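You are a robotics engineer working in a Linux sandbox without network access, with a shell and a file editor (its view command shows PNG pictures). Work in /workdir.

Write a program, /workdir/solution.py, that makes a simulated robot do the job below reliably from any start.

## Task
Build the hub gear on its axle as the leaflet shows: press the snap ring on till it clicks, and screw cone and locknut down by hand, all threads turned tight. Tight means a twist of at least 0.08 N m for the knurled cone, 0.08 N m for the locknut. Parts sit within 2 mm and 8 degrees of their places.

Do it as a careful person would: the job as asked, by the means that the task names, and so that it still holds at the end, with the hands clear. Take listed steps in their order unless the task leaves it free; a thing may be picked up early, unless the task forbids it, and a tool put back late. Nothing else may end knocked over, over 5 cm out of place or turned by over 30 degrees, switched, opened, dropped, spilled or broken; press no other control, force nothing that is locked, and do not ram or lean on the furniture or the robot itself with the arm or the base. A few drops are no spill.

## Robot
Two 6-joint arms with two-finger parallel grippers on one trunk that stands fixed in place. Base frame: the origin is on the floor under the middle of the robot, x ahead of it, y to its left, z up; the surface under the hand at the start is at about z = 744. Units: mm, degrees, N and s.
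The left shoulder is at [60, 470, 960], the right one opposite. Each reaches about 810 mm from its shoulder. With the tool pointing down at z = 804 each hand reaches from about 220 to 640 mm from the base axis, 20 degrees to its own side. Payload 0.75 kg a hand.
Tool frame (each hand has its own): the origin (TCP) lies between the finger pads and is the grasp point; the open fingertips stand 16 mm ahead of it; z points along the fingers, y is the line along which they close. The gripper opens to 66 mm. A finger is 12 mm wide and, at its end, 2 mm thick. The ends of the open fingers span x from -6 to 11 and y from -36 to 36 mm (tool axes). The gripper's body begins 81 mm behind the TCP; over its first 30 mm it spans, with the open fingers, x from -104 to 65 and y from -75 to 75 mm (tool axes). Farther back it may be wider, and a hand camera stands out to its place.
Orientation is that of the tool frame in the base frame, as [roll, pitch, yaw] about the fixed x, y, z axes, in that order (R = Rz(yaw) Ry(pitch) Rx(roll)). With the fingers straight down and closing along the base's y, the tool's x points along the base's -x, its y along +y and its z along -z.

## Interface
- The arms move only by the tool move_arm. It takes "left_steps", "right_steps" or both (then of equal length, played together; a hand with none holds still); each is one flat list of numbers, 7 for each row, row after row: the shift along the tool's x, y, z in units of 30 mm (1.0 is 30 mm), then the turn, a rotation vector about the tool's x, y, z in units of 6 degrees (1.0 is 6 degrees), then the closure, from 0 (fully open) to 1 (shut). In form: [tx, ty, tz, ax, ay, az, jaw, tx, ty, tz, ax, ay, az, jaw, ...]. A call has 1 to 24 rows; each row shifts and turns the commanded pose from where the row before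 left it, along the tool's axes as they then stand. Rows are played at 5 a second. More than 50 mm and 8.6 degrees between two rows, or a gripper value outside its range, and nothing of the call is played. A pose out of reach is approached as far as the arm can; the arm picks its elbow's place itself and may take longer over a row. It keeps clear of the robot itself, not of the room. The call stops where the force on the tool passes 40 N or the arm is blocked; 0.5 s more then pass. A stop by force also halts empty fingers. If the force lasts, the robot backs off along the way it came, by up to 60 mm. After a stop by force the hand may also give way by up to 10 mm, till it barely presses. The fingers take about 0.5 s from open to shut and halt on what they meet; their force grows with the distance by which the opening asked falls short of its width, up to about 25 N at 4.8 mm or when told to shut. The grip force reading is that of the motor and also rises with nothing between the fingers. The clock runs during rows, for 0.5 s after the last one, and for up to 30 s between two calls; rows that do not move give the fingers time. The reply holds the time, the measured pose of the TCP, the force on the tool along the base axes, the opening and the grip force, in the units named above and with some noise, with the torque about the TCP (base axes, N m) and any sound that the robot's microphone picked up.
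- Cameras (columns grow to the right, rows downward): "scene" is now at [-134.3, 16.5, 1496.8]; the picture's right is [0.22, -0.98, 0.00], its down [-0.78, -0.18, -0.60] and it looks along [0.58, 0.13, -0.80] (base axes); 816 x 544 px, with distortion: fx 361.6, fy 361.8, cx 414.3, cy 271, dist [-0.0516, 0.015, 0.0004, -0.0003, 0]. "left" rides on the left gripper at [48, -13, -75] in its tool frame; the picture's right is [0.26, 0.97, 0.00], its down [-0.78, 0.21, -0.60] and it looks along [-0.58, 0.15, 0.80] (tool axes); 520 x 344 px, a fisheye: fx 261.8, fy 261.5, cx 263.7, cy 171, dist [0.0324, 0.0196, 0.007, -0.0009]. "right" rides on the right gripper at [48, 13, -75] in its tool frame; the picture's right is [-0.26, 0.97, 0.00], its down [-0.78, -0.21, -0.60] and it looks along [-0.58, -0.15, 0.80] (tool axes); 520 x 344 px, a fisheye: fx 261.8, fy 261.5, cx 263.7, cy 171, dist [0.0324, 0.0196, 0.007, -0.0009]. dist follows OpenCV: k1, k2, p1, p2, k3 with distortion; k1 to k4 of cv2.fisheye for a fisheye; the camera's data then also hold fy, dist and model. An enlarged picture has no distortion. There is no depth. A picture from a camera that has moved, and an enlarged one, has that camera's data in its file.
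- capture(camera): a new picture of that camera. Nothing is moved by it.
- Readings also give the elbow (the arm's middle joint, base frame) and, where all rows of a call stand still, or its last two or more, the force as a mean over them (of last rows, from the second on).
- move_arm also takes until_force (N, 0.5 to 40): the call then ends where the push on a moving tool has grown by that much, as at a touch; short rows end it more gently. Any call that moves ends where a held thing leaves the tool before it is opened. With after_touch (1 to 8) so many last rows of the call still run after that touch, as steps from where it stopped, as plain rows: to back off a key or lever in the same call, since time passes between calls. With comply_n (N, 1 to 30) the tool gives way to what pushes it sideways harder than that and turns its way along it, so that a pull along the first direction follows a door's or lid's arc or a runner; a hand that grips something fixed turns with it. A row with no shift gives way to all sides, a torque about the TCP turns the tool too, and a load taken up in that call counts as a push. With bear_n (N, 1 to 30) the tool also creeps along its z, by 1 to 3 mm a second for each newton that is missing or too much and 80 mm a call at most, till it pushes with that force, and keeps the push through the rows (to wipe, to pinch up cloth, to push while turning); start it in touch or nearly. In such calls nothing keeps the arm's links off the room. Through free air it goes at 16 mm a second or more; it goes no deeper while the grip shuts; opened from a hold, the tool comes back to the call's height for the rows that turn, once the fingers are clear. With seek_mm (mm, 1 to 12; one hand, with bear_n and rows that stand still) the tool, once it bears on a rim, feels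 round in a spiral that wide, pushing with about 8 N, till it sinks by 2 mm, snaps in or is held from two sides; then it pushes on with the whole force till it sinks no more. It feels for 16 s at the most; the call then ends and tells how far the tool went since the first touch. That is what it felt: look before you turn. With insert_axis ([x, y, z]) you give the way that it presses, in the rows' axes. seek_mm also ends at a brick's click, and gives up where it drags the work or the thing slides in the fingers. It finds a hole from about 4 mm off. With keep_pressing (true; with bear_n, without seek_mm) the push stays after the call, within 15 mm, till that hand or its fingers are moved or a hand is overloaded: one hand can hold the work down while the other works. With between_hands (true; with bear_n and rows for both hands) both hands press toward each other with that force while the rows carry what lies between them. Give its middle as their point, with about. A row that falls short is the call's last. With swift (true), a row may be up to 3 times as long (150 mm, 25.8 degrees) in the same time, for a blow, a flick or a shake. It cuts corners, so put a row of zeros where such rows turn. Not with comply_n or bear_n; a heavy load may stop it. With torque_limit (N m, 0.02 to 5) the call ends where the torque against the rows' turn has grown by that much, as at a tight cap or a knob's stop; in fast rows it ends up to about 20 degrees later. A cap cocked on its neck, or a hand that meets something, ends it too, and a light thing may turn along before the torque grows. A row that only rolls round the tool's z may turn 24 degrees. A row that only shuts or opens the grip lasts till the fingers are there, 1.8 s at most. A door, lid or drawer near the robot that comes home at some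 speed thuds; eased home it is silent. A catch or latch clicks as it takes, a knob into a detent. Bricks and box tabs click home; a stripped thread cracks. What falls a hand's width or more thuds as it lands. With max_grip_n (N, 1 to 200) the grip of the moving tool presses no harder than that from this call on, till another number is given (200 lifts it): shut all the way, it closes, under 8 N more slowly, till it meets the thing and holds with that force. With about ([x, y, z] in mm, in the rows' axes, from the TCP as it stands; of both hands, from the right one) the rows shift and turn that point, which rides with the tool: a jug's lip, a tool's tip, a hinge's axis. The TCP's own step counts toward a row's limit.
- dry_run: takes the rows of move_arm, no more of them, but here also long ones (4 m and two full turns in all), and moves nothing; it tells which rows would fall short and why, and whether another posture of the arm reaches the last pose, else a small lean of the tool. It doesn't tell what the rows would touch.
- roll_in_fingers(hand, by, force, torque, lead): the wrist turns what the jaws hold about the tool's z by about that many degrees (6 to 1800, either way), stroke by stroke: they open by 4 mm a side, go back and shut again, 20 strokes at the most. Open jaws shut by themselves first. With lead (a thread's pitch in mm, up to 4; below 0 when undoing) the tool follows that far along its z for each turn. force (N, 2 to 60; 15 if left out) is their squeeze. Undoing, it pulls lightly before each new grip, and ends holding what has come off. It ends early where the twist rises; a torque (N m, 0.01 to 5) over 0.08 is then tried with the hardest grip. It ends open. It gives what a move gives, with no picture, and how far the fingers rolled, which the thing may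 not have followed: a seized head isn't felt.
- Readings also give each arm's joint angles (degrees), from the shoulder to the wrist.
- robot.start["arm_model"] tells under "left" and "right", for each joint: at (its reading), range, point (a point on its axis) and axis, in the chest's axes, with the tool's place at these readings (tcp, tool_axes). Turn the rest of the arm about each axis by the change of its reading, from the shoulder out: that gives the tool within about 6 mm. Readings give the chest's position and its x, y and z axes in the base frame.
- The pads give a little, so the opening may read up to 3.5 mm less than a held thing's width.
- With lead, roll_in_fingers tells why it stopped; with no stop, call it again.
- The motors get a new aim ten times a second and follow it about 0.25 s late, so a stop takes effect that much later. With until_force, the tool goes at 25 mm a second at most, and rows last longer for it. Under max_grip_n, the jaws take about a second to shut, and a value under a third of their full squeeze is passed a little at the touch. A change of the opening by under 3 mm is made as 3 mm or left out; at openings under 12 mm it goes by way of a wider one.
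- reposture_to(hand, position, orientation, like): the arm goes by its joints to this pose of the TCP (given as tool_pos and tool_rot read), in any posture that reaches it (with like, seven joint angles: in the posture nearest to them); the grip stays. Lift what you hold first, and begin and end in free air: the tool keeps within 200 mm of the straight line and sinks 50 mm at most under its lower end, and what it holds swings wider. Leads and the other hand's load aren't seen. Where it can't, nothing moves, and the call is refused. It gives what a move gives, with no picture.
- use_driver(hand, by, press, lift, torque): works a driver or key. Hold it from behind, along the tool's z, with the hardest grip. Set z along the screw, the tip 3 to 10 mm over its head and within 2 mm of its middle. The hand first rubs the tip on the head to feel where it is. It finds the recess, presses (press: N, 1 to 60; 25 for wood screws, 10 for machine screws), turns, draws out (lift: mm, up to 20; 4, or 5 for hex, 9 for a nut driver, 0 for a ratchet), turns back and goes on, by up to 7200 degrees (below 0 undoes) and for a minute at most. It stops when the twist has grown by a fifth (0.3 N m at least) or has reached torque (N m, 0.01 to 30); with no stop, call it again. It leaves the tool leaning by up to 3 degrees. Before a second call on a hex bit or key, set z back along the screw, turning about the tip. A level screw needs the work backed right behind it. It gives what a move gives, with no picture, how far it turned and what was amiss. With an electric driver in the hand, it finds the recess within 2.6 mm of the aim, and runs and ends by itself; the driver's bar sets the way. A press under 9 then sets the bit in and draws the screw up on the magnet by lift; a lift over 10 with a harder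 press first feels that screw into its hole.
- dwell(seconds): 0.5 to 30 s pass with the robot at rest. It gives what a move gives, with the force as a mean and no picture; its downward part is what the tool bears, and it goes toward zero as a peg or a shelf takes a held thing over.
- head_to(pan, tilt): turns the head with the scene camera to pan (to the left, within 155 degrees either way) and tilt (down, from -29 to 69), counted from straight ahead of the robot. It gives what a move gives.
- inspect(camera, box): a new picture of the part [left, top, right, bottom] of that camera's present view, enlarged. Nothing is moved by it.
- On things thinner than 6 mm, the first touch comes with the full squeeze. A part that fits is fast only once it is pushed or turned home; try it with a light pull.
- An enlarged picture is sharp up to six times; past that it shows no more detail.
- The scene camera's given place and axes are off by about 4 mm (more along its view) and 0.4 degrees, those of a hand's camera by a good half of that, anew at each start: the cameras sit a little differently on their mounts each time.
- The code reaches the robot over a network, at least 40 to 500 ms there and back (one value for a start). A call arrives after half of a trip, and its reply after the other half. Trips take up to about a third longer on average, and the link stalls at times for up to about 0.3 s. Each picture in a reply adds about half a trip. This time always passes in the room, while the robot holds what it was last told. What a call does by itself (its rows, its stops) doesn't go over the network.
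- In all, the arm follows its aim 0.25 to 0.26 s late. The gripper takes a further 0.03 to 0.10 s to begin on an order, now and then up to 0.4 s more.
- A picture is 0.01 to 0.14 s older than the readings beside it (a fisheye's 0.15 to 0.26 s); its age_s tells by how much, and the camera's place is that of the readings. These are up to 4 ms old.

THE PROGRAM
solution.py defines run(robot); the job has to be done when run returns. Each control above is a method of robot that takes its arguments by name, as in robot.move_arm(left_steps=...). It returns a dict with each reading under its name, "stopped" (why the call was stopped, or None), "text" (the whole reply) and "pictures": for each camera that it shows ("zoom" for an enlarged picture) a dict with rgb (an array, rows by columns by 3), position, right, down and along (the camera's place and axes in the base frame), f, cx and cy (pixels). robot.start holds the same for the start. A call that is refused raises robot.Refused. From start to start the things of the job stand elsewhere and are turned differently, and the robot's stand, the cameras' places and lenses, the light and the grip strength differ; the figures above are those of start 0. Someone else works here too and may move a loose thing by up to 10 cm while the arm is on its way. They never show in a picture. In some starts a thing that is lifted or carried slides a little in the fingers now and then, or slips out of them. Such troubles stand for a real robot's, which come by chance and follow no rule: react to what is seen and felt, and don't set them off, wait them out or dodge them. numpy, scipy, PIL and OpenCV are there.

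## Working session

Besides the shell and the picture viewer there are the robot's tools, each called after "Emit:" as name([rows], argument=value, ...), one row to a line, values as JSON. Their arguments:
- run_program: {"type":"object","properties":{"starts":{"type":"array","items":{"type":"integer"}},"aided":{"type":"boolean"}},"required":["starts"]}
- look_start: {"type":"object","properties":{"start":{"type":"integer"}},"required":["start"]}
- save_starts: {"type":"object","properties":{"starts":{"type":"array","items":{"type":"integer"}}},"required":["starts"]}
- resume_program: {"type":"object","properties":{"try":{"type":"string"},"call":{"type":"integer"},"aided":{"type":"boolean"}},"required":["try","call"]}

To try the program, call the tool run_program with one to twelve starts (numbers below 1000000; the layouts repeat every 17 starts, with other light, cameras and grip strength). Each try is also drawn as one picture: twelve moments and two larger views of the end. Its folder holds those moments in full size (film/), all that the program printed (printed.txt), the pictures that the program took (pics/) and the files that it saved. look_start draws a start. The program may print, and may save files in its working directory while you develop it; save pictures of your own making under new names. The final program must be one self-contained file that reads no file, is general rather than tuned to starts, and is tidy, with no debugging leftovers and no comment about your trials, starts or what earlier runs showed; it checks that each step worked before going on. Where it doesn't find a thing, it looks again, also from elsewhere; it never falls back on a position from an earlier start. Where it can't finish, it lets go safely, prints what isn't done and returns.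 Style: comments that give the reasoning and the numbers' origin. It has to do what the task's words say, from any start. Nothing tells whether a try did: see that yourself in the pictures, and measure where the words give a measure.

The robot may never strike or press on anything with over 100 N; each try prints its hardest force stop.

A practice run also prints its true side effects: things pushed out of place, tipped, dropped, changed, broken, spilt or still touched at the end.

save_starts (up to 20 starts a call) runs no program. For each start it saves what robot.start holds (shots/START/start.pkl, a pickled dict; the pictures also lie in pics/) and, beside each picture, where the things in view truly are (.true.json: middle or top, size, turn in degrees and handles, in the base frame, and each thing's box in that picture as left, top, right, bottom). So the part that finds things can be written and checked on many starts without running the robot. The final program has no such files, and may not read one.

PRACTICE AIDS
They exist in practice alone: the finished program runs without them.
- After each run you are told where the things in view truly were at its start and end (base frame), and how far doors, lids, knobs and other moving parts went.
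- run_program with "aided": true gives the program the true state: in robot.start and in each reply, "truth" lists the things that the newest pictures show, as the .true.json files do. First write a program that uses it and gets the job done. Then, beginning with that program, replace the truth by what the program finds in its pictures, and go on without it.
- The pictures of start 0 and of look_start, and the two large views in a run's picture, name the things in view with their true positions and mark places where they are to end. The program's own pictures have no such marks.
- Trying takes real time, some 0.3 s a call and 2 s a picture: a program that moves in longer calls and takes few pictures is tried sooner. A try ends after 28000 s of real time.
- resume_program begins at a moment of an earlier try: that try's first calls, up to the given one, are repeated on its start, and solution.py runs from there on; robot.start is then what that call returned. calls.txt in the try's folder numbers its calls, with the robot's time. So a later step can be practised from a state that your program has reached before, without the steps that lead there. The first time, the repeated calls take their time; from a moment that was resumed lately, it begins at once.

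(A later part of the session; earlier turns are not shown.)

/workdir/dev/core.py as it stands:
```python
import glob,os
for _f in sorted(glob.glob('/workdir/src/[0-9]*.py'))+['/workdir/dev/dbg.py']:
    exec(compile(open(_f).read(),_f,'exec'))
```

```bash
cd /workdir; cat src/85_fastening.py src/90_job.py src/55_finding.py
```

```text
# ---------------------------------------------------------------------------------------------
# Turning, pressing and screwing parts that sit on the axle.
# ---------------------------------------------------------------------------------------------

PITCH = 1.0
THREADS = {CONE: 98.0, NUT: 107.0}  # the heights at which they come to bear
# The twist is read from the wrist's motor, whose friction adds up to 0.1 N m; 0.08 are asked for.
# A seated thread takes 0.007 N m a degree, so steps of 15 degrees end under 0.35 N m.
TIGHT = 0.19


class Fastener(Fitter):
    def stroke(self, plan, angle, push=0.0):
        """Swing the gripped part about its axis and let go. With a push it is on a thread, and goes
        in steps. Tells whether it came tight: the twist has to last over a further small step."""
        arm, start, axis = plan.arm, plan.arm.tool, plan.part.T[:3, 3]
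        done, strained = 0.0, 0
        twists = []  #dbg
        while strained == 1 or not strained and done < abs(angle) - 1:
            step = 4 if strained else min(abs(angle) - done, 15 if push else 360)
            angles = np.sign(angle) * np.linspace(done, done + step, math.ceil(step / 7.6) + 1)[1:]
            path = [arm.readings_for(shifted(turned(start, a * UP, axis), bool(push) * a / 360 * PITCH * UP)) for a in angles]
            arm.send([arm.lead(arm.bearing_down(q, PADS, push)) for q in path], rest=0 if push else 1)
            done, strained = done + step, (strained + 1) * (push and arm.twist > TIGHT)
            twists.append(arm.twist)  #dbg
        print('    twists', *np.round(twists, 2), 'w', arm.width, arm.heard, (apply(arm.tool, PADS) - apply(start, PADS)))  #dbg
        turn = wrap(yaw_of(arm.tool @ arm.held) - yaw_of(plan.part.T))
        self.bench.move(plan.part, plan.part.T @ pose(rotation=rot_z(turn)))
        self.let_go(arm, plan.grip.width)
        return strained == 2

    def plan_stroke(self, part, angle, lift=0):
        """The grip for the longest easy stroke, up to an angle, on a part that sits on the axle."""
        kind = part.kind
        costs = worst = self.bench.grip_costs(self.arms, part, part.T, RUN_UP, (lift,), gap=4, care=0.5)[0]
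        step, best = math.copysign(360 / len(kind.grips), angle), None
        for k in range(1, math.ceil(angle / step - 0.01) + 1):
            worst = np.maximum(worst, np.roll(costs, -k * int(np.sign(angle)), 1))
            a, g, t = np.unravel_index(worst.argmin(), worst.shape)
            if best and worst[a, g, t] > costs.min() + 1.5:
                break
            best = Plan(worst[a, g, t], self.arms[a], part, kind.grips[g], TILTS[t], turn=step * min(k, angle / step))
        if best.cost == np.inf:
            raise Trouble(f"no hand can reach the {kind.name}")
        print(f'  stroke {kind.name} {best.arm.side} by {best.turn:.0f} tilt {best.tilt} cost {best.cost:.1f}')  #dbg
        return best

    def turn(self, part, yaw):
        """Turn a part that sits on the axle to a yaw."""
        for _ in range(6):
            if abs(wrap(yaw - yaw_of(part.T))) < 3:
                return
            plan = self.plan_stroke(part, wrap(yaw - yaw_of(part.T)))
            self.hover(plan)
            self.see_built(plan.arm, part)
            self.grasp(plan)
            self.stroke(plan, plan.turn)
            self.see_built(plan.arm, part)

    def clicked(self):
        return any(sound in arm.heard for arm in self.arms for sound in ("snap", "click"))

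    def press_home(self, ring):
        """Push the snap ring down with both fingertips till it clicks; that takes about 21 N."""
        plan = self.plan_stroke(ring, 6, lift=4)
        arm, T = plan.arm, self.seat_pose(ring.seat)
        for _ in range(3):
            if self.clicked():
                return
            self.hover(plan)
            seen = self.see_over(arm, ring, shifted(T, -2 * UP), 6)
            if seen is None:
                raise Trouble("the snap ring is not on the driver")
            # The lower corners of the fingertips go on the wire's crest, clear of the driver's wall.
            corners, R = PADS + [np.clip(plan.tilt / 2, -5, 5), 0, 0], plan.tool[:3, :3]
            goal = pose(seen[:3, 3] + (SNAP_RING.height + 0.2) * UP - R @ corners, R)
            arm.opening = 37
            arm.approach(goal, corners, self.way_in(arm, goal, arm.opening))
            touch = arm.q
            for force in range(4, 33, 4):
                arm.send([arm.lead(arm.bearing_down(touch, corners, force))], rest=2)
                print('    press', force, apply(arm.tool, corners) - apply(goal, corners), arm.reply[arm.side + '_ft_force'], arm.heard)  #dbg
                if self.clicked():
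                    break
            arm.go([arm.q])
            arm.rise(30)
        if not self.clicked():
            raise Trouble("the snap ring does not click")

    def see_on_thread(self, arm, part):
        """Measure how far down a threaded part is. Returns how far it has still to go."""
        home = self.bench.axle[2, 3] + THREADS[part.kind]
        low = pose([*self.bench.axle[:2, 3], max(home - 1, part.T[2, 3] - 3)], part.T[:3, :3])
        seen = self.see_over(arm, part, low, 6, 30)
        if seen is None:
            raise Trouble(f"the {part.kind.name} is not seen on the thread")
        part.T = pose(seen[:3, 3], rot_z(yaw_of(seen)))
        return seen[2, 3] - home

    def screw_down(self, part):
        """Run a threaded part down clockwise, stroke by stroke, till it is tight at its height."""
        kind, turns = part.kind, 0.0
        while turns < 16:
            plan = self.plan_stroke(part, -300)
            self.hover(plan)
            left = self.see_on_thread(plan.arm, part)
            self.grasp(plan)
            tight = self.stroke(plan, plan.turn, push=2.0)
            turns -= plan.turn / 360
            print(f'    left {left:.1f} turns {turns:.1f} tight {tight}')  #dbg
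            if tight and self.see_on_thread(plan.arm, part) < 1.8:
                return
        raise Trouble(f"the {kind.name} does not come tight")


# ---------------------------------------------------------------------------------------------
# The job, in the leaflet's order.
# ---------------------------------------------------------------------------------------------

class Job(Fastener):
    def top(self, kind):
        return [p for p in self.bench.parts if p.kind is kind and p.built][-1]

    def on_axle(self, height, mouth=AXLE_TOP, drop=2.0):
        """A seat around the axle, turned as the leaflet draws it."""
        return [Seat(None, pose([0, 0, height], rot_z(-90)), mouth - height, drop)]

    def on(self, kind, point, mouth, drop, yaws=(0,)):
        """Seats at a point of a built part, repeated at these angles about its axis."""
        return [Seat(self.top(kind), pose(rotation=rot_z(yaw)) @ pose(point), mouth, drop) for yaw in yaws]

    def steps(self):
        """Each kind of part with its seats; heights were measured on the kit."""
        yield CAGE, self.on_axle(29, 53, 4)
        yield CARRIER, self.on_axle(35, SUN_TOP)
        yield PIN, self.on(CARRIER, [0, PIN_CIRCLE, 3], 7, 3, (0, 120, 240))
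        yield PLANET, self.on(CARRIER, [0, PIN_CIRCLE, 10], 13, 4, (0, 120, 240))
        yield GEAR_RING, self.on_axle(45)
        yield PAWL_KIND, self.on(GEAR_RING, [0, POCKET_RADIUS, 17], 5, 1, (0, 180))
        yield CLUTCH, self.on_axle(62)
        yield BALL_RING, self.on(GEAR_RING, [0, 0, 17], 13, 2)
        yield CAGE, self.on(BALL_RING, [0, 0, 16], 5, 3)
        yield DRIVER, self.on_axle(76)
        yield DUST_RING, self.on(DRIVER, [0, 0, 12], 10, 2)
        yield SPROCKET, self.on(DRIVER, [0, 0, 15], 7, 2)
        # The last three come to rest short of their places: on the catch, and on the thread's start.
        yield SNAP_RING, self.on(DRIVER, [0, 0, 20], 2.2, 1.5)
        yield CONE, self.on_axle(104)
        yield NUT, self.on_axle(113, drop=0)

    def ease(self, part, seat):
        """The hand can hardly reach over the axle into the carrier's far hole, so the carrier is
        turned by a third, which leaves it standing as before."""
        host, start = seat.host, seat.host.T
        yaws = [-90 + 120 * (round((yaw_of(start) + 90) / 120) + k) for k in (-1, 1)]
        costs = []
        for yaw in yaws:
            self.bench.move(host, pose(start[:3, 3], rot_z(yaw)))
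            costs.append(self.rate_seat(part, seat))
        self.bench.move(host, start)
        self.turn(host, yaws[np.argmin(costs)])
        self.rate_seat(part, seat)

    def fill(self, kind, seats):
        """Get one more part into one of these free seats, or a step nearer to it."""
        parts = [p for p in self.bench.known() if p.kind is kind and not p.built]
        if not parts:
            raise Trouble(f"no {kind.name} is to be seen")
        for part, seat in product(parts, seats):
            if self.sits(part.T, self.seat_pose(seat)):
                part.seat = seat
                return
        costs = [self.rate_seat(parts[0], seat) for seat in seats]
        if kind in (PIN, PLANET) and min(costs) > 5:
            self.ease(parts[0], seats[np.argmin(costs)])
        plan = self.pick(self.choose(parts, seats))
        if plan is not None:
            self.put(plan)

    def lay_down(self, arm):
        """Put what the hand holds on a free place of the mat, as level as the hand can hold it there."""
        part = arm.part
        turn = unlikeness(grip_poses(part.kind), inverse(arm.held))
        costs = np.array([np.where((other is arm) & (turn < 0.5), 60 * turn, np.inf) for other in self.arms])
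        plans = [self.match(part, costs, seat) for seat in self.stopovers(part, [arm], bool(part.kind.falls))]
        plans = sorted((plan for plan in plans if plan.cost < np.inf), key=lambda plan: plan.cost)
        if not plans:
            raise Trouble(f"there is no place to lay the {part.kind.name} down")
        self.put(plans[0])

    def free_hands(self):
        for arm in self.arms:
            arm.send([], rest=2)
            if arm.part is not None and arm.width > 3:
                self.lay_down(arm)
            if arm.part is None and arm.opening == 0:
                self.let_go(arm, arm.width)
            arm.part = None
            self.travel(arm, self.raised(arm, arm.wanted))
            arm.jump(self.raised(arm, arm.wanted, CRUISE + 20))
            self.park(arm)

    def fasten(self, part):
        if part.kind is SNAP_RING:
            self.press_home(part)
        elif part.kind in THREADS:
            self.screw_down(part)

    def build(self, kind, seats):
        """One step of the leaflet. After any trouble, the hands are freed and the bench is looked over."""
        troubles, upset = 0, False
        for arm in self.arms:
            arm.heard = ""
        for _ in range(12 + 6 * len(seats)):
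            try:
                if upset:
                    self.free_hands()
                    self.survey()
                upset, free = False, [seat for seat in seats if all(p.seat is not seat for p in self.bench.parts)]
                if not free:
                    return self.fasten(self.top(kind))
                self.fill(kind, free)
                checkpoint(self.robot, self, f'{sum(p.built for p in self.bench.parts):02d}_{self.robot.n}')  #dbg
            except (Trouble, self.robot.Refused) as trouble:
                print(f"Trouble: {trouble}.")
                checkpoint(self.robot, self, f't_{self.robot.n}')  #dbg
                troubles, upset = troubles + 1, True
                if troubles > 4 + 2 * len(seats):
                    break
        raise Trouble(f"the {kind.name} could not be fitted")


def run(robot):
    robot = Counted(robot)  #dbg
    job = Job(robot)
    try:
        job.start()
        checkpoint(robot, job, '00')  #dbg
        for kind, seats in job.steps():
            job.build(kind, seats)
        print("Done: the hub is built, the snap ring has clicked, and cone and locknut are tight.")
    except (Trouble, robot.Refused) as trouble:
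        print(f"Not done: {trouble}, so this and all later steps of the leaflet are left.")
    except Exception:  #dbg
        import traceback; print('Not done: crash'); print(traceback.format_exc()); return  #dbg
    try:
        job.free_hands()
    except (Trouble, robot.Refused) as trouble:
        print(f"Not done: the hands are not back at rest, since {trouble}.")
# ---------------------------------------------------------------------------------------------
# Finding things. Colour says where a thing might be; its edges decide whether it is there.
# ---------------------------------------------------------------------------------------------

# Log ratios red/green and green/blue, and log brightness, all relative to the mat, so that the
# light and the camera's cast drop out: mean and spread, measured on the kit.
TONES = {"mat": ((0, 0, -0.15), (0.06, 0.09, 0.35)), "steel": ((-0.2, -0.26, 0.3), (0.07, 0.09, 0.35)),
         "black": ((-0.19, -0.29, -1.1), (0.13, 0.17, 0.4)), "blue": ((-0.6, -0.65, -0.4), (0.2, 0.2, 0.5)),
         "brass": ((0, 0.6, 0), (0.12, 0.3, 0.45)), "bronze": ((0.35, 0.55, -0.25), (0.14, 0.3, 0.4))}


def level_grid(frame, xs, ys, z, step):
    x, y = np.meshgrid(np.arange(*xs, step), np.arange(*ys, step), indexing="ij")
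    return apply(frame, np.stack([x, y, 0 * x + z], -1))


def tone_maps(view, axle):
    """For each tone, how likely each pixel of a wide view is to have it."""
    pixels = view.project(level_grid(axle, *MAT, 0, 4).reshape(-1, 3))
    pixels = pixels[view.inside(pixels)]
    if len(pixels) < 50:
        return None
    rgb = cv2.GaussianBlur(view.rgb, (0, 0), 1.0) + 6
    colours = view.sample(pixels, rgb)
    brown = colours[(colours[:, 0] > 1.1 * colours[:, 1]) & (colours[:, 1] > 1.15 * colours[:, 2])]
    if len(brown) < 50:
        return None
    d = np.log(rgb / np.median(brown, 0))
    features = np.dstack([d[..., 0] - d[..., 1], d[..., 1] - d[..., 2], d.mean(2)])
    likes = {name: np.exp(-0.5 * (((features - mean) / scatter) ** 2).sum(2)).astype(np.float32)
             for name, (mean, scatter) in TONES.items()}
    total = sum(likes.values()) + 0.01
    return {name: like / total for name, like in likes.items()}


def find_axle(view):
    """The axle stand is the teal plate that has the bare axle on it and brown mat around it."""
    r, g, b = np.moveaxis(np.log(cv2.GaussianBlur(view.rgb, (0, 0), 1.5) + 6), 2, 0)
    _, _, stats, middles = cv2.connectedComponentsWithStats(((g - r > 0.2) & (b - r > 0.35)).astype(np.uint8))
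    best = (0.45, None)
    for area, middle in zip(stats[1:, cv2.CC_STAT_AREA], middles[1:]):
        point = view.on_level(middle, TABLE)
        if not 600 < area / view.scale(point) ** 2 < 12000:
            continue
        around = view.project([point + polar(65, a) for a in range(0, 360, 10)])
        red, green, _ = np.median(view.sample(around, view.rgb), 0)
        if red > 1.08 * green:
            T = slide(view, AXLE, [pose(point, rot_z(a)) for a in range(-40, 41, 4)], 25, shrink=1)
            T[:3, 3] = view.on_level(view.project(T[:3, 3]), TABLE)
            T = refine([(view, ())], AXLE, T, spread(10, 0.3, 4, 0.01), reaches=(3, 2, 2)).T
            score = agreement(view, AXLE, T)
            if score > best[0]:
                best = (score, pose(T[:3, 3], rot_z(yaw_of(T))))
    return best[1]


def resting_poses(kind, point, axle, doubt):
    """The ways in which a part can rest near a point: on the mat, on its peg, or leaning on a peg."""
    poses = [pose([point[0], point[1], axle[2, 3]])]
    for owner, x, y, radius, seat, _, _ in PEGS:
        peg = apply(axle, [x, y, 0])
        way = poses[0][:3, 3] - peg
        if owner is kind and norm(way) < doubt + 8 + 1.5 * seat:
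            poses.append(pose(peg + seat * UP))
        if radius - doubt < norm(way) < radius + kind.radius + doubt and kind not in (PIN, PAWL_KIND):
            lean = min(math.atan2(seat, norm(way) - radius + kind.radius) / DEG, 25)
            poses.append(turned(poses[0], lean * np.cross(UP, unit(way)), poses[0][:3, 3] + kind.radius * unit(way)))
    return poses


def can_rest(kind, T, axle):
    """A part that lies level is either centred on its peg or clear of all pegs."""
    on_peg, through_peg = False, False
    for owner, x, y, radius, seat, _, _ in PEGS:
        way = T[:3, 3] - apply(axle, [x, y, 0])
        on_peg |= owner is kind and norm(way[:2]) < 4
        through_peg |= norm(way[:2]) < radius + 0.4 * kind.radius
    return lean_of(T) > 4 or (on_peg if T[2, 3] > axle[2, 3] + 2.5 else not through_peg)


def yawed(kind, poses, step=1.5):
    """Each of the poses in so many yaws that the part's rim moves by about `step` mm between them."""
    count = max(4, round(kind.period * DEG * kind.radius / step)) if kind.period else 1
    return [T @ pose(rotation=rot_z(k * kind.period / count)) for T in poses for k in range(count)]


def twists(kind, T, span, step=0.6):
    """T in yaws up to a span to either side, the part's rim moving by `step` mm between them."""
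    angle = step / kind.radius / DEG
    count = round(min(span, kind.period / 2) / angle)
    return [T @ pose(rotation=rot_z(k * angle)) for k in sorted(range(-count, count + 1), key=abs)]


def lock_on(view, shape, guesses, reach, hiders, prior, place=None):
    """The pose of a shape in a close-up, first coarsely, then finely. The prior draws it toward the
    place where it is expected, or else toward the best guess."""
    T = slide(view, shape, guesses, reach, hiders, shrink=max(2, round(view.scale(guesses[0][:3, 3]) / 4)))
    expected = T if place is None else pose(place[:3, 3], T[:3, :3])
    return refine([(view, hiders)], shape, T, prior, expected, reaches=(7, 5, 4, 3, 2, 2)).T


def likeliest(view, shape, T, rivals, hiders):
    """T, unless a rival pose fits clearly better."""
    rival = max(rivals, key=lambda other: evidence(view, shape, other, hiders))
    return rival if evidence(view, shape, rival, hiders) > 1.15 * evidence(view, shape, T, hiders) + 4 else T


def by_lugs(view, kind, T, hiders):
    """The sprocket's 13 teeth look alike; only its lugs tell which is which."""
    turns = [T @ pose(rotation=rot_z(k * 360 / 13)) for k in range(13 if kind is SPROCKET else 1)]
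    return max(turns, key=lambda T: evidence(view, kind.shape, T, hiders))


def ring_filter(inner, outer):
    """Responds with 1 to a ring of one tone whose hole and surroundings have other tones."""
    r = np.hypot(*np.mgrid[-1:1:(2 * int(outer + 6) + 1) * 1j, -1:1:(2 * int(outer + 6) + 1) * 1j]) * int(outer + 6)
    ring, rest = (r >= inner) & (r <= outer), ((r > outer + 2.5) & (r < outer + 6)) | (r < inner - 3)
    return (ring / ring.sum() - rest / rest.sum()).astype(np.float32)


def spot(view, axle, kinds, hiders=()):
    """Candidates for parts of these kinds in a wide view, as (merit, kind, pose)."""
    tones, found = tone_maps(view, axle), []
    if tones is None:
        return found
    shrink = max(1, round(view.scale(view.on_level(view.size / 2, TABLE)) / 2.5))
    for kind in kinds:
        inner, outer, z = kind.face
        grid = level_grid(axle, *(np.add(span, (-50, 50)) for span in MAT), z + 3, 1.0)
        pixels = view.project(grid)
        # A glint can wash out a part's own tone; it is then at least unlike the mat.
        top = view.sample(pixels, np.maximum(tones[kind.tone], 0.4 * (1 - tones["mat"])))[..., 0] * view.inside(pixels, 0)
        response = cv2.filter2D(top, -1, ring_filter(inner, outer), borderType=cv2.BORDER_CONSTANT)
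        response *= view.inside(pixels, 0.8 * outer * view.scale(axle[:3, 3]))
        for _ in range(12 if kind is PIN else kind.count + 3):
            cell = np.unravel_index(response.argmax(), response.shape)
            colour = float(response[cell])
            if colour < 0.2:
                break
            cv2.circle(response, (int(cell[1]), int(cell[0])), int(outer + 4), 0, -1)
            T = locate(view, kind, view.on_level(pixels[cell], axle[2, 3] + z), axle, hiders, 5, shrink)
            found.append((agreement(view, kind.shape, T, hiders) + 0.4 * colour, kind, T))
    return found


def locate(view, kind, point, axle, hiders, doubt, shrink):
    """The best pose of a part that rests within `doubt` mm of a point."""
    best = (-1.0, pose(point))
    for rest in resting_poses(kind, point, axle, doubt):
        T = slide(view, kind.shape, yawed(kind, [rest], 2.5), doubt, hiders, shrink=shrink)
        T = slide(view, kind.shape, twists(kind, T, 1.3 / kind.radius / DEG), 1.5, hiders, shrink=shrink)
        T[:3, 3] = view.on_level(view.project(T[:3, 3]), rest[2, 3])
        flat = lean_of(rest) < 1
        T = refine([(view, hiders)], kind.shape, T, spread(3, 1 if flat else 4, 8, 0.5 if flat else 1),
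                   reaches=np.array([3, 2, 1.5]) * shrink).T
        T = by_lugs(view, kind, T, hiders)
        score = agreement(view, kind.shape, T, hiders) - 0.2 * (not can_rest(kind, T, axle))
        if score > best[0]:
            best = (score, T)
    return best[1]


def settled(kind, R, point, floor):
    """The pose of a part in an attitude, with its middle over a point, resting on a level."""
    T = pose(rotation=R)
    return shifted(T, np.append((point - kind.middle(T))[:2], floor - kind.lowest(T)))


def locate_fallen(view, kind, point, floor, hiders, doubt):
    """The best pose of a part that has come down near a point: level, leaning any way, or toppled."""
    leans = [np.eye(3)] + [rot(lean * polar(1, a)) for lean in (13, 26, 39) for a in range(0, 360, 45)]
    groups = [yawed(kind, [settled(kind, R, point, floor)], 2.5) for R in leans]
    groups += [[settled(kind, rot_z(a) @ R, point, floor) for a in range(0, 360, 10)] for R in kind.falls]
    shrink, found = max(2, round(view.scale(point) / 2.5)), []
    for guesses in groups:
        T = slide(view, kind.shape, guesses, doubt, hiders, shrink=shrink)
        T[:3, 3] = view.on_level(view.project(T[:3, 3]), guesses[0][2, 3])
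        T = refine([(view, hiders)], kind.shape, T, spread(3, 5, 8, 3), reaches=(10, 8, 6, 4, 3, 2)).T
        if kind.lowest(T) > TABLE - 4:
            found.append(by_lugs(view, kind, T, hiders))
    return max(found or groups[0], key=lambda T: evidence(view, kind.shape, T, hiders))


def changes(view, before):
    """Which pixels differ between two pictures from the same place."""
    now, then = (np.log(cv2.GaussianBlur(v.rgb, (0, 0), 1.2) + 10) for v in (view, before))
    return np.abs(now - then - np.median(now - then, (0, 1))).max(2) > 0.2


def footprint(view, points):
    """The pixels that the hull of these points covers."""
    mask = np.zeros(view.size[::-1], np.uint8)
    return cv2.fillConvexPoly(mask, cv2.convexHull(view.project(points).round().astype(np.int32)), 1) > 0


def strays(view, before, bench):
    """The places at which something has appeared that is neither mat nor a known thing, largest first."""
    tones = tone_maps(view, bench.axle)
    mask = changes(view, before) & (tones is not None and tones["mat"] < 0.5)
    for part in bench.known():
        mask &= ~footprint(view, apply(part.T, part.kind.rims * [1.15, 1.15, 1.1]))
    scale = view.scale(bench.axle[:3, 3])
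    mask = cv2.morphologyEx(mask.astype(np.uint8), cv2.MORPH_CLOSE, np.ones((int(3 * scale) + 1,) * 2))
    boxes = sorted(cv2.connectedComponentsWithStats(mask)[2][1:], key=lambda box: -box[4])
    return [view.on_level([x + w / 2, y + h / 2], bench.axle[2, 3] + 4) for x, y, w, h, area in boxes if area > 25 * scale ** 2]
```

```bash
cd /workdir; cat src/30_shapes.py; cat dev/dbg.py; cat dev/off.py dev/p9.py
```

```text
# ---------------------------------------------------------------------------------------------
# The kit. Sizes were measured in calibrated close-ups. A part's frame has its origin in the
# middle of its underside and z along its axis.
# ---------------------------------------------------------------------------------------------

AXLE_TOP, AXLE_RADIUS, SUN_TOP = 116.0, 4.75, 54.0
PIN_CIRCLE = 16.8
PAWL = np.array([(7.55, -3.34), (7.55, -0.61), (-4.41, 3.27), (-7.42, 1.98), (-7.42, -2.03), (-5.42, -3.34)])
POCKET = np.array([(7.8, 13.77), (7.8, 17.0), (-4.5, 21.0), (-7.81, 19.58), (-7.81, 15.21), (-5.64, 13.77)])
POCKET_RADIUS = 17.45        # where the pawl's outline has equal play on all sides of the pocket
PLATE = 1  # the tag of the edges on the stand's base plate


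def rectangle(a, b):
    return np.array([[a, b], [-a, b], [-a, -b], [a, -b]], float)


def teeth(count, root, tip, root_width, tip_width, phase=0.0):
    corners = ((root, -root_width), (tip, -tip_width), (tip, tip_width), (root, root_width))
    return np.array([polar(r, phase + k * 360 / count + w / 2 / r / DEG)[:2]
                     for k in range(count) for r, w in corners])


def axle_shape():
    s = Shape().outline(rectangle(31.84, 31.84), 3.9, PLATE, 2).prism(rectangle(31.84, 31.84), 0, 3.9)
    for corner in rectangle(25, 25):
        s.circle(3.96, 5.05, corner, PLATE)
    s.prism(rectangle(13.9, 17.8), 0, 24).circle(13.1, 25.8, tag=PLATE).tube(0, 13.1, 23, 25.8)
    s.circle(9.35, 43).barrel(9.35, 29, 43).tube(0, 9.35, 24, 43)
    s.outline(teeth(21, 7.6, 9.28, 1.78, 0.86, -90), SUN_TOP, step=1.2).tube(0, 9.1, 43, SUN_TOP)
    s.barrel(4.68, 57, 92).tube(0, 4.68, 43, AXLE_TOP - 0.9)
    return s.circle(4.08, AXLE_TOP, step=0.6).barrel(4.74, 97, 114)


def cage_shape():
    s = Shape().circle(15.35, 5).circle(9.63, 5).circle(15.35, 1.46).circle(9.63, 1.46).tube(9.63, 15.35, 1.46, 5)
    for k in range(10):
        s.circle(2.27, 5, polar(12.5, 36 * k)[:2], tag=1)
    return s


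def carrier_shape():
    s = Shape().circle(28.89, 9.7).circle(9.7, 10).circle(28.89, 0.5).barrel(28.89, 1, 9).tube(9.7, 28.89, 0.5, 10)
    for k in range(3):
        s.circle(3.13, 10, polar(PIN_CIRCLE, 90 + 120 * k)[:2], step=0.5)
    return s


def pin_shape():
    s = Shape().circle(2.11, 20).circle(3.02, 19).circle(3.02, 0.9).circle(2.11, 0).barrel(3.02, 1, 19)
    return s.tube(0, 3.02, 0.9, 19).tube(0, 2.11, 0, 20)


def planet_shape():
    s = Shape().circle(3.82, 10, step=0.5).circle(3.2, 9.37).tube(3.2, 8.4, 0, 9.37).tube(3.82, 7.3, 0, 10)
    return s.outline(teeth(21, 7.45, 8.54, 1.66, 1.3), 10, tag=1, step=0.6).barrel(9.08, 1, 9, tag=1)


def gear_ring_shape():
    s = Shape().circle(29, 17).circle(29, 0.5).barrel(29, 1, 16).circle(24, 22).circle(24, 17)
    s.circle(11.3, 22).circle(11.3, 17).circle(5.92, 17).tube(5.92, 29, 0.5, 17).tube(11.3, 24, 10, 22)
    return s.outline(POCKET, 22, step=0.5).outline(-POCKET, 22, step=0.5)


def pawl_shape():
    after = unit(np.roll(PAWL, -1, 0) - PAWL) @ [[0, 1], [-1, 0]]
    before = np.roll(after, 1, 0)
    face = PAWL + 0.4 * (after + before) / (1 + (after * before).sum(1))[:, None]  # inside its bevel
    s = Shape().outline(face, 13, step=0.6).outline(PAWL, 12.55, step=0.6).outline(PAWL, 0.83, step=0.7)
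    for x, y in PAWL:
        s.line([x, y, 1], [x, y, 12.3])
    return s.block([(*corner, z) for corners, z in ((PAWL, 0.83), (PAWL, 12.55), (face, 13)) for corner in corners])


def clutch_shape():
    s = Shape().circle(4.96, 12, step=0.6).circle(11.04, 0.86).barrel(11.04, 1, 8).tube(4.96, 11.04, 0.86, 8).tube(4.96, 7.53, 0, 12)
    for a in range(0, 360, 90):
        R = rot_z(a)
        s.circle(11.04, 12, span=(a - 15, a + 15), step=0.6).circle(7.53, 12, span=(a + 26, a + 64), step=0.6)
        s.circle(11.04, 8.05, span=(a + 18, a + 72), step=0.6)
        s.prism([(R @ [x, y, 0])[:2] for x in (6, 10.5) for y in (-3.17, 3.17)], 1, 12)
        for y in (-3.17, 3.17):
            s.line(R @ [7, y, 12], R @ [10.5, y, 12], step=0.5).line(R @ [10.57, y, 12], R @ [10.57, y, 8.2], step=0.7)
    return s


def ball_ring_shape():
    s = Shape().circle(29, 15.8).circle(29, 0.5).barrel(29, 1, 15).circle(21, 18).circle(16.5, 18)
    return s.circle(16.1, 15).circle(9.55, 15).tube(9.55, 29, 0.5, 15).tube(16.5, 21, 10, 18)


def driver_shape():
    s = Shape().circle(4.92, 22, step=0.6).circle(21.06, 12).circle(21.06, 8).barrel(17.25, 12.5, 20.5)
    s.tube(4.9, 21.06, 8, 12).tube(4.9, 15, 0, 22).tube(4.9, 17.25, 12, 21)
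    for a in (90, 210, 330):
        R = rot_z(a)
        s.circle(16.35, 22, span=(a + 13, a + 107)).circle(17.25, 21.1, span=(a + 13, a + 107))
        s.circle(17.25, 12, span=(a + 13, a + 107)).line(R @ [15.09, -3.25, 22], R @ [15.09, 3.25, 22], step=0.4)
        for y in (-3.25, 3.25):
            s.line(R @ [15.09, y, 22], R @ [16, y, 22], step=0.3).line(R @ [16.97, y, 21], R @ [16.97, y, 12.5], step=0.8)
    return s


def dust_ring_shape():
    return Shape().circle(27, 3).circle(17.34, 3).circle(27, 0).tube(17.34, 27, 0, 3)


def sprocket_shape():
    s = Shape().tube(17.55, 22.67, 0, 3)
    for k in range(13):
        R, between = rot_z(180 + k * 360 / 13), rot_z(180 + (k + 0.5) * 360 / 13)
        s.line(R @ [29.2, -1.83, 3], R @ [29.2, 1.83, 3], step=0.8).line(between @ [22.67, -0.8, 3], between @ [22.67, 0.8, 3])
        s.prism([(R @ [x, side * y, 0])[:2] for x, y in ((22, 2.9), (29.2, 1.83)) for side in (-1, 1)], 0, 3)
        for side in (-1, 1):
            s.line(R @ [29.2, side * 1.83, 3], R @ [24.78, side * 2.54, 3], step=0.8)
    for a in (90, 210, 330):
        R = rot_z(a)
        s.circle(17.55, 3, span=(a + 10, a + 110)).line(R @ [15.45, -2.77, 3], R @ [15.45, 2.77, 3], step=0.3)
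        for y in (-2.77, 2.77):
            s.line(R @ [15.45, y, 3], R @ [17.2, y, 3], step=0.3)
    return s


def snap_ring_shape():
    return Shape().circle(17.57, 2.8).circle(20.15, 2.8).circle(17.52, 0.55).circle(20.24, 0.55).tube(17.57, 20.15, 0.55, 2.8)


def cone_shape():
    s = Shape().circle(11.86, 9).circle(5.39, 9, step=0.6).circle(4.97, 8.56)
    return s.circle(12.16, 1.4).barrel(12.21, 2, 8).tube(4.97, 11.86, 1.4, 8.56).tube(5.39, 11.86, 1.4, 9)


def nut_shape():
    corners = np.array([polar(9.87, 60 * k)[:2] for k in range(6)])
    s = Shape().circle(5.76, 8, step=0.6).circle(4.97, 7.25).outline(corners, 0.4).tube(4.97, 8.54, 0.4, 7.25)
    for k, (x, y) in enumerate(corners):
        R = rot_z(60 * k + 30)
        s.line([x, y, 1], [x, y, 7], step=0.7).line(R @ [8.54, -2.3, 8], R @ [8.54, 2.3, 8], step=0.5)
        s.circle(8.86, 8, span=(60 * k - 13, 60 * k + 13), step=0.6)
        s.prism([(R @ [u, v, 0])[:2] for u, v in ((6, 3.4), (6, -3.4), (8.54, 4.9), (8.54, -4.9))], 0.4, 7.3)
    return s


class Grip:
    """The hand's bearing in the part's frame, the width between the fingers, the point between
    them, and by how much the line along which they close slopes."""

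    def __init__(self, bearing, width, point=(0, 0), slope=0):
        self.bearing, self.width, self.point, self.slope = bearing, width, point, slope


def all_round(width, count=60, first=0.0):
    return [Grip(first + k * 360 / count, width) for k in range(count)]


class Kind:
    """A kind of part.
    period: its look repeats every so many degrees about its axis (0: it is round).
    turn: it may be built in turned by any multiple of this.
    face: the ring (inner radius, outer radius, height) that shows its tone from above.
    tip: how high over its underside the fingers end when they hold it.
    posts: upright cylinders (x, y, radius, top) that hold it, for keeping clear of it.
    falls: the attitudes in which it can lie when it has toppled."""

    def __init__(self, name, count, shape, radius, height, period, turn, tone, face, tip, grips, posts=None, falls=(),
                 corners=None):
        self.name, self.count, self.shape, self.radius, self.height = name, count, shape, radius, height
        self.period, self.turn, self.tone, self.face, self.tip, self.grips = period, turn, tone, face, tip, grips
        self.posts, self.falls = np.array(posts or [(0, 0, radius, height)], float), falls
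        if corners is None:
            bore = min(tube[0] for tube in shape.tubes)
            corners = [polar(r, a)[:2] for r in (radius, bore) for a in range(0, 360, 15)]
        self.rims = np.array([(x, y, z) for x, y in corners for z in (0, height)])

    def middle(self, T):
        return apply(T, [0, 0, self.height / 2])

    def lowest(self, T):
        return apply(T, self.rims)[:, 2].min()


ON_SIDE, ON_HEAD = rot([90, 0, 0]), rot([180, 0, 0])
AXLE = axle_shape()
CAGE = Kind("ball cage", 2, cage_shape(), 15.4, 6, 36, 36, "brass", (10, 15, 5), 1.5, all_round(30.7))
CARRIER = Kind("planet carrier", 1, carrier_shape(), 29, 10, 120, 120, "black", (11, 28, 10), 3, all_round(58))
PIN = Kind("planet pin", 3, pin_shape(), 3, 20, 0, 6, "steel", (0, 2.6, 20), 12.5, all_round(6), falls=[ON_SIDE])
PLANET = Kind("planet gear", 3, planet_shape(), 9.1, 10, 360 / 21, 6, "steel", (4, 8, 10), 3.3, all_round(17),
              falls=[ON_SIDE])
GEAR_RING = Kind("gear ring", 1, gear_ring_shape(), 29, 22, 180, 180, "blue", (12, 28, 19), 8, all_round(58),
                 [(0, 0, 29, 17), (0, 0, 24, 22)])
# Only the first two grips, square on its ends, take a pawl into its pocket. The others serve to
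# move it: on its sides, or askew where the axle is in the way. Its back slants by 18 degrees.
PAWL_GRIPS = ([Grip(bearing, 14.95, (0, -1.3)) for bearing in (90, 270)]
              + [Grip(bearing, 6.5, (-3, -0.1)) for bearing in (0, 180)]
              + [Grip(bearing, 16, (0, -1.3), slope) for bearing in (90, 270) for slope in (-22, 22)])
PAWL_KIND = Kind("pawl", 2, pawl_shape(), 8.2, 13, 360, 360, "black", (0, 4, 8), 7.6, PAWL_GRIPS,
                 [(-4.3, -0.1, 3.7, 13), (0, -0.8, 3.2, 13), (5, -1.7, 3, 13)],
                 [ON_SIDE, ON_SIDE.T @ rot_z(18), ON_HEAD], PAWL)
CLUTCH = Kind("bronze clutch", 1, clutch_shape(), 11, 12, 90, 90, "bronze", (5.5, 10.5, 10), 4.7, all_round(22),
              falls=[ON_SIDE, ON_HEAD])
BALL_RING = Kind("ball ring", 1, ball_ring_shape(), 29, 18, 0, 6, "steel", (11, 28, 16), 7, all_round(58),
                 [(0, 0, 29, 16), (0, 0, 21, 18)])
DRIVER = Kind("sprocket driver", 1, driver_shape(), 21, 22, 120, 120, "steel", (6, 17, 21), 14.3, all_round(34.4),
              [(0, 0, 21, 12), (0, 0, 17.2, 22)])
DUST_RING = Kind("dust ring", 1, dust_ring_shape(), 27, 3, 0, 6, "black", (18, 26.5, 3), -0.7, all_round(54))
# With 13 teeth, each finger meets a tooth only where the grip lies a quarter of a pitch off one.
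SPROCKET = Kind("three-lug sprocket", 1, sprocket_shape(), 29, 3, 360, 120, "steel", (17.5, 24, 3), -0.7,
                all_round(57, 26, 90 + 90 / 13))
SNAP_RING = Kind("snap ring", 1, snap_ring_shape(), 20.25, 3, 0, 6, "brass", (17.6, 20.2, 2.5), -0.7, all_round(40.6))
CONE = Kind("knurled cone", 1, cone_shape(), 12.2, 9, 0, 6, "blue", (5.5, 11.8, 9), 3.6, all_round(24.3), falls=[ON_SIDE])
NUT = Kind("locknut", 1, nut_shape(), 9.8, 8, 60, 60, "steel", (5.7, 8.8, 8), 3, all_round(17, 6, 30), falls=[ON_SIDE])
KINDS = (CAGE, CARRIER, PIN, PLANET, GEAR_RING, PAWL_KIND, CLUTCH, BALL_RING, DRIVER, DUST_RING, SPROCKET,
         SNAP_RING, CONE, NUT)

# The kit's mat is one piece with the axle stand and the pegs that parts are laid out on. In the
# axle's frame: its extent in x and y, and for each peg the kind it is for, x, y, the radius and
# height of its seat, and the radius and height of its stub.
MAT = ((-183, 143), (-197, 197))
PEGS = [(CAGE, -98, 168, 13.5, 6, 9.3, 9), (CAGE, -98, 105, 13.5, 6, 9.3, 9), (CARRIER, -23, 118, 14, 4, 9.3, 9),
        (PIN, -160, 170, 8.5, 4, 0, 0), (PIN, -160, 127, 8.5, 4, 0, 0), (PIN, -160, 83.5, 8.5, 4, 0, 0),
        (PLANET, -161, 32, 6.3, 4, 2.7, 9), (PLANET, -161, -18, 6.3, 4, 2.7, 9), (PLANET, -161, -68, 6.3, 4, 2.7, 9),
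        (CLUTCH, -98, 41.5, 8, 4, 4.3, 9), (CONE, -98, -22, 9, 4, 4.3, 9), (NUT, -98, -84, 7, 4, 4.3, 9),
        (DRIVER, -26, -112, 8.5, 4, 4.3, 12), (DUST_RING, 59, -165, 21, 8, 16.8, 11),
        (SPROCKET, 105, -70, 21, 10, 14.7, 13), (SNAP_RING, -98, -160, 18, 10, 17.2, 12.5)]

PADS = np.array([3.65, 0.0, 16.0])  # midway between the middles of the 10 mm wide fingertips (tool frame)


def fingers_shape(width):
    """Both fingers at this opening, with the edges that their own camera shows cleanly. They are
    toed in by 5.5 degrees, so they grip with their very ends."""
    s = Shape()
    for side in (-1, 1):
        end, middle, root = (np.array([[x, side * (width / 2 + y), z] for x, y in corners]) for z, corners in (
            (16, ((-1.4, 0), (8.7, 0), (8.7, 1), (-1.4, 1))),
            (-30, ((-17.9, 4.4), (24.1, 4.4), (17.6, 22.6), (-17.9, 19.6))),
            (-50, ((-24.5, 6.4), (34, 6.4), (28, 28), (-24.5, 28)))))
        s.block(np.vstack([end, middle])).block(np.vstack([middle, root])).line(end[0], end[1], step=0.5)
        for k in (0, 2):
            s.line(end[k], end[k] + 0.8 * (middle[k] - end[k]), step=0.7)
    return s


import pickle, os, time
np.set_printoptions(suppress=True,linewidth=200,precision=2)
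LOG=[]
def overlay(view,items,scale=1,gain=1.0):
    im=np.clip(view.rgb[:,:,::-1]*gain,0,255).astype(np.uint8).copy()
    if scale!=1: im=cv2.resize(im,None,fx=scale,fy=scale,interpolation=cv2.INTER_CUBIC)
    cols=[(0,255,0),(255,0,255),(0,255,255),(0,0,255),(255,255,0)]
    for i,it in enumerate(items):
        shape,T=it[:2]; others=it[2] if len(it)>2 else ()
        p,t,_=view.visible(shape,T,others)
        for u,v in view.project(p):
            if abs(u)<5000 and abs(v)<5000: cv2.circle(im,(int(round(((u+.5)*scale-.5)*16)),int(round(((v+.5)*scale-.5)*16))),12,cols[i%5],-1,cv2.LINE_AA,4)
    return im
def grid(ims,cols,w=None):
    if w: ims=[cv2.resize(i,(w,int(w*i.shape[0]/i.shape[1])),interpolation=cv2.INTER_AREA if w<i.shape[1] else cv2.INTER_CUBIC) for i in ims]
    H=max(i.shape[0] for i in ims); W=max(i.shape[1] for i in ims)
    ims=[cv2.copyMakeBorder(i,0,H-i.shape[0],0,W-i.shape[1],0) for i in ims]
    while len(ims)%cols: ims.append(ims[0]*0)
    return np.vstack([np.hstack(ims[i:i+cols]) for i in range(0,len(ims),cols)])
def label(im,s,y=14):
    cv2.putText(im,s,(3,y),0,0.45,(0,0,0),3); cv2.putText(im,s,(3,y),0,0.45,(0,255,255),1); return im
_N=[0]
def show(name,view,items=(),text=''):
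    if view is None or not os.path.exists('pics') and 'runs' not in os.getcwd(): return
    os.makedirs('dbg',exist_ok=True); _N[0]+=1
    cv2.imwrite('dbg/%03d_%s.jpg'%(_N[0],name.replace(' ','-')),label(overlay(view,items,gain=1.15),text,30),[1,88])
    return _N[0]

class Counted:
    """wraps the robot: counts calls so that checkpoints know their call number"""
    def __init__(s,r,n=0): s._r=r; s.n=n; s.start=r.start; s.Refused=r.Refused
    def __getattr__(s,name):
        f=getattr(s._r,name)
        def g(**k):
            s.n+=1; return f(**k)
        return g
class _P(pickle.Pickler):
    def persistent_id(s,o):
        if isinstance(o,Counted): return ('robot',)
        if isinstance(o,Kind): return ('kind',o.name)
        if isinstance(o,type) and o.__name__ in globals() and globals()[o.__name__] is o and o.__module__==Kind.__module__: return ('class',o.__name__)
        if isinstance(o,Grip):
            for k in KINDS:
                for i,g in enumerate(k.grips):
                    if g is o: return ('grip',k.name,i)
def checkpoint(robot,obj,name):
    os.makedirs('ck',exist_ok=True)
    with open(f'ck/{name}.pkl','wb') as f: _P(f).dump((robot.n,robot.start['pictures'],obj))
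    print(f'== checkpoint {name} call {robot.n}')
def restore(robot,path):
    class U(pickle.Unpickler):
        def persistent_load(s,p):
            if p[0]=='robot': return robot
            if p[0]=='class': return globals()[p[1]]
            k=[k for k in KINDS if k.name==p[1]][0]
            return k if p[0]=='kind' else k.grips[p[2]]
    n,pics,obj=U(open(path,'rb')).load(); robot.n=n; robot.start=dict(robot.start,pictures=pics); return obj
_print=print
def print(*a,**k):
    """dev builds: indented lines go to log.txt only"""
    if os.getcwd()!='/workdir':
        with open('log.txt','a') as f: _print(*a,**k,file=f)
        if not (a and isinstance(a[0],str) and a[0].startswith(('Trouble','Not','Done','RESULT'))): return
    _print(*a,**k)
def dump(tag,arm,view,kind,T,hiders,truez=None):
    """keeps what is needed to redo a fit offline"""
    def nm(s):
        if s is AXLE: return 'axle'
        for k in KINDS:
            if k.shape is s: return k.name
        return ('fingers',arm.width+1.3*(arm.part is not None))
    with open('fits.pkl','ab') as f:
        pickle.dump(dict(tag=tag,png=cv2.imencode('.png',view.rgb.astype(np.uint8))[1],side=arm.side,camera=view.camera,f=view.f,centre=view.centre,kind=kind.name,T=T,hiders=[(nm(s),P,g) for s,P,g in hiders],truez=truez,tool=arm.tool,width=arm.width),f)
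exec(open('/workdir/dev/core.py').read())
class _R: start={}; Refused=Exception
def load_ck(p): return restore(Counted(_R()),p)
exec(open('/workdir/dev/off.py').read())
import time
job=load_ck(sorted(glob.glob('runs/047_start37/ck/t_*'))[0])
arm=[a for a in job.arms if a.part][0]
class Stop(Exception): pass
def put(plan):
    print(plan.cost,plan.tilt,plan.grip.bearing,plan.turn,lean_of(plan.hold@arm.held),job.aim(plan),lean_of(job.aim(plan)@arm.held))
job.put=put
t=time.time(); job.lay_down(arm); print(time.time()-t)
for k in KINDS:
    p=[p for p in job.bench.parts if p.kind is k][0]; print(k.name,len(job.bench.free_spots(p)))
```

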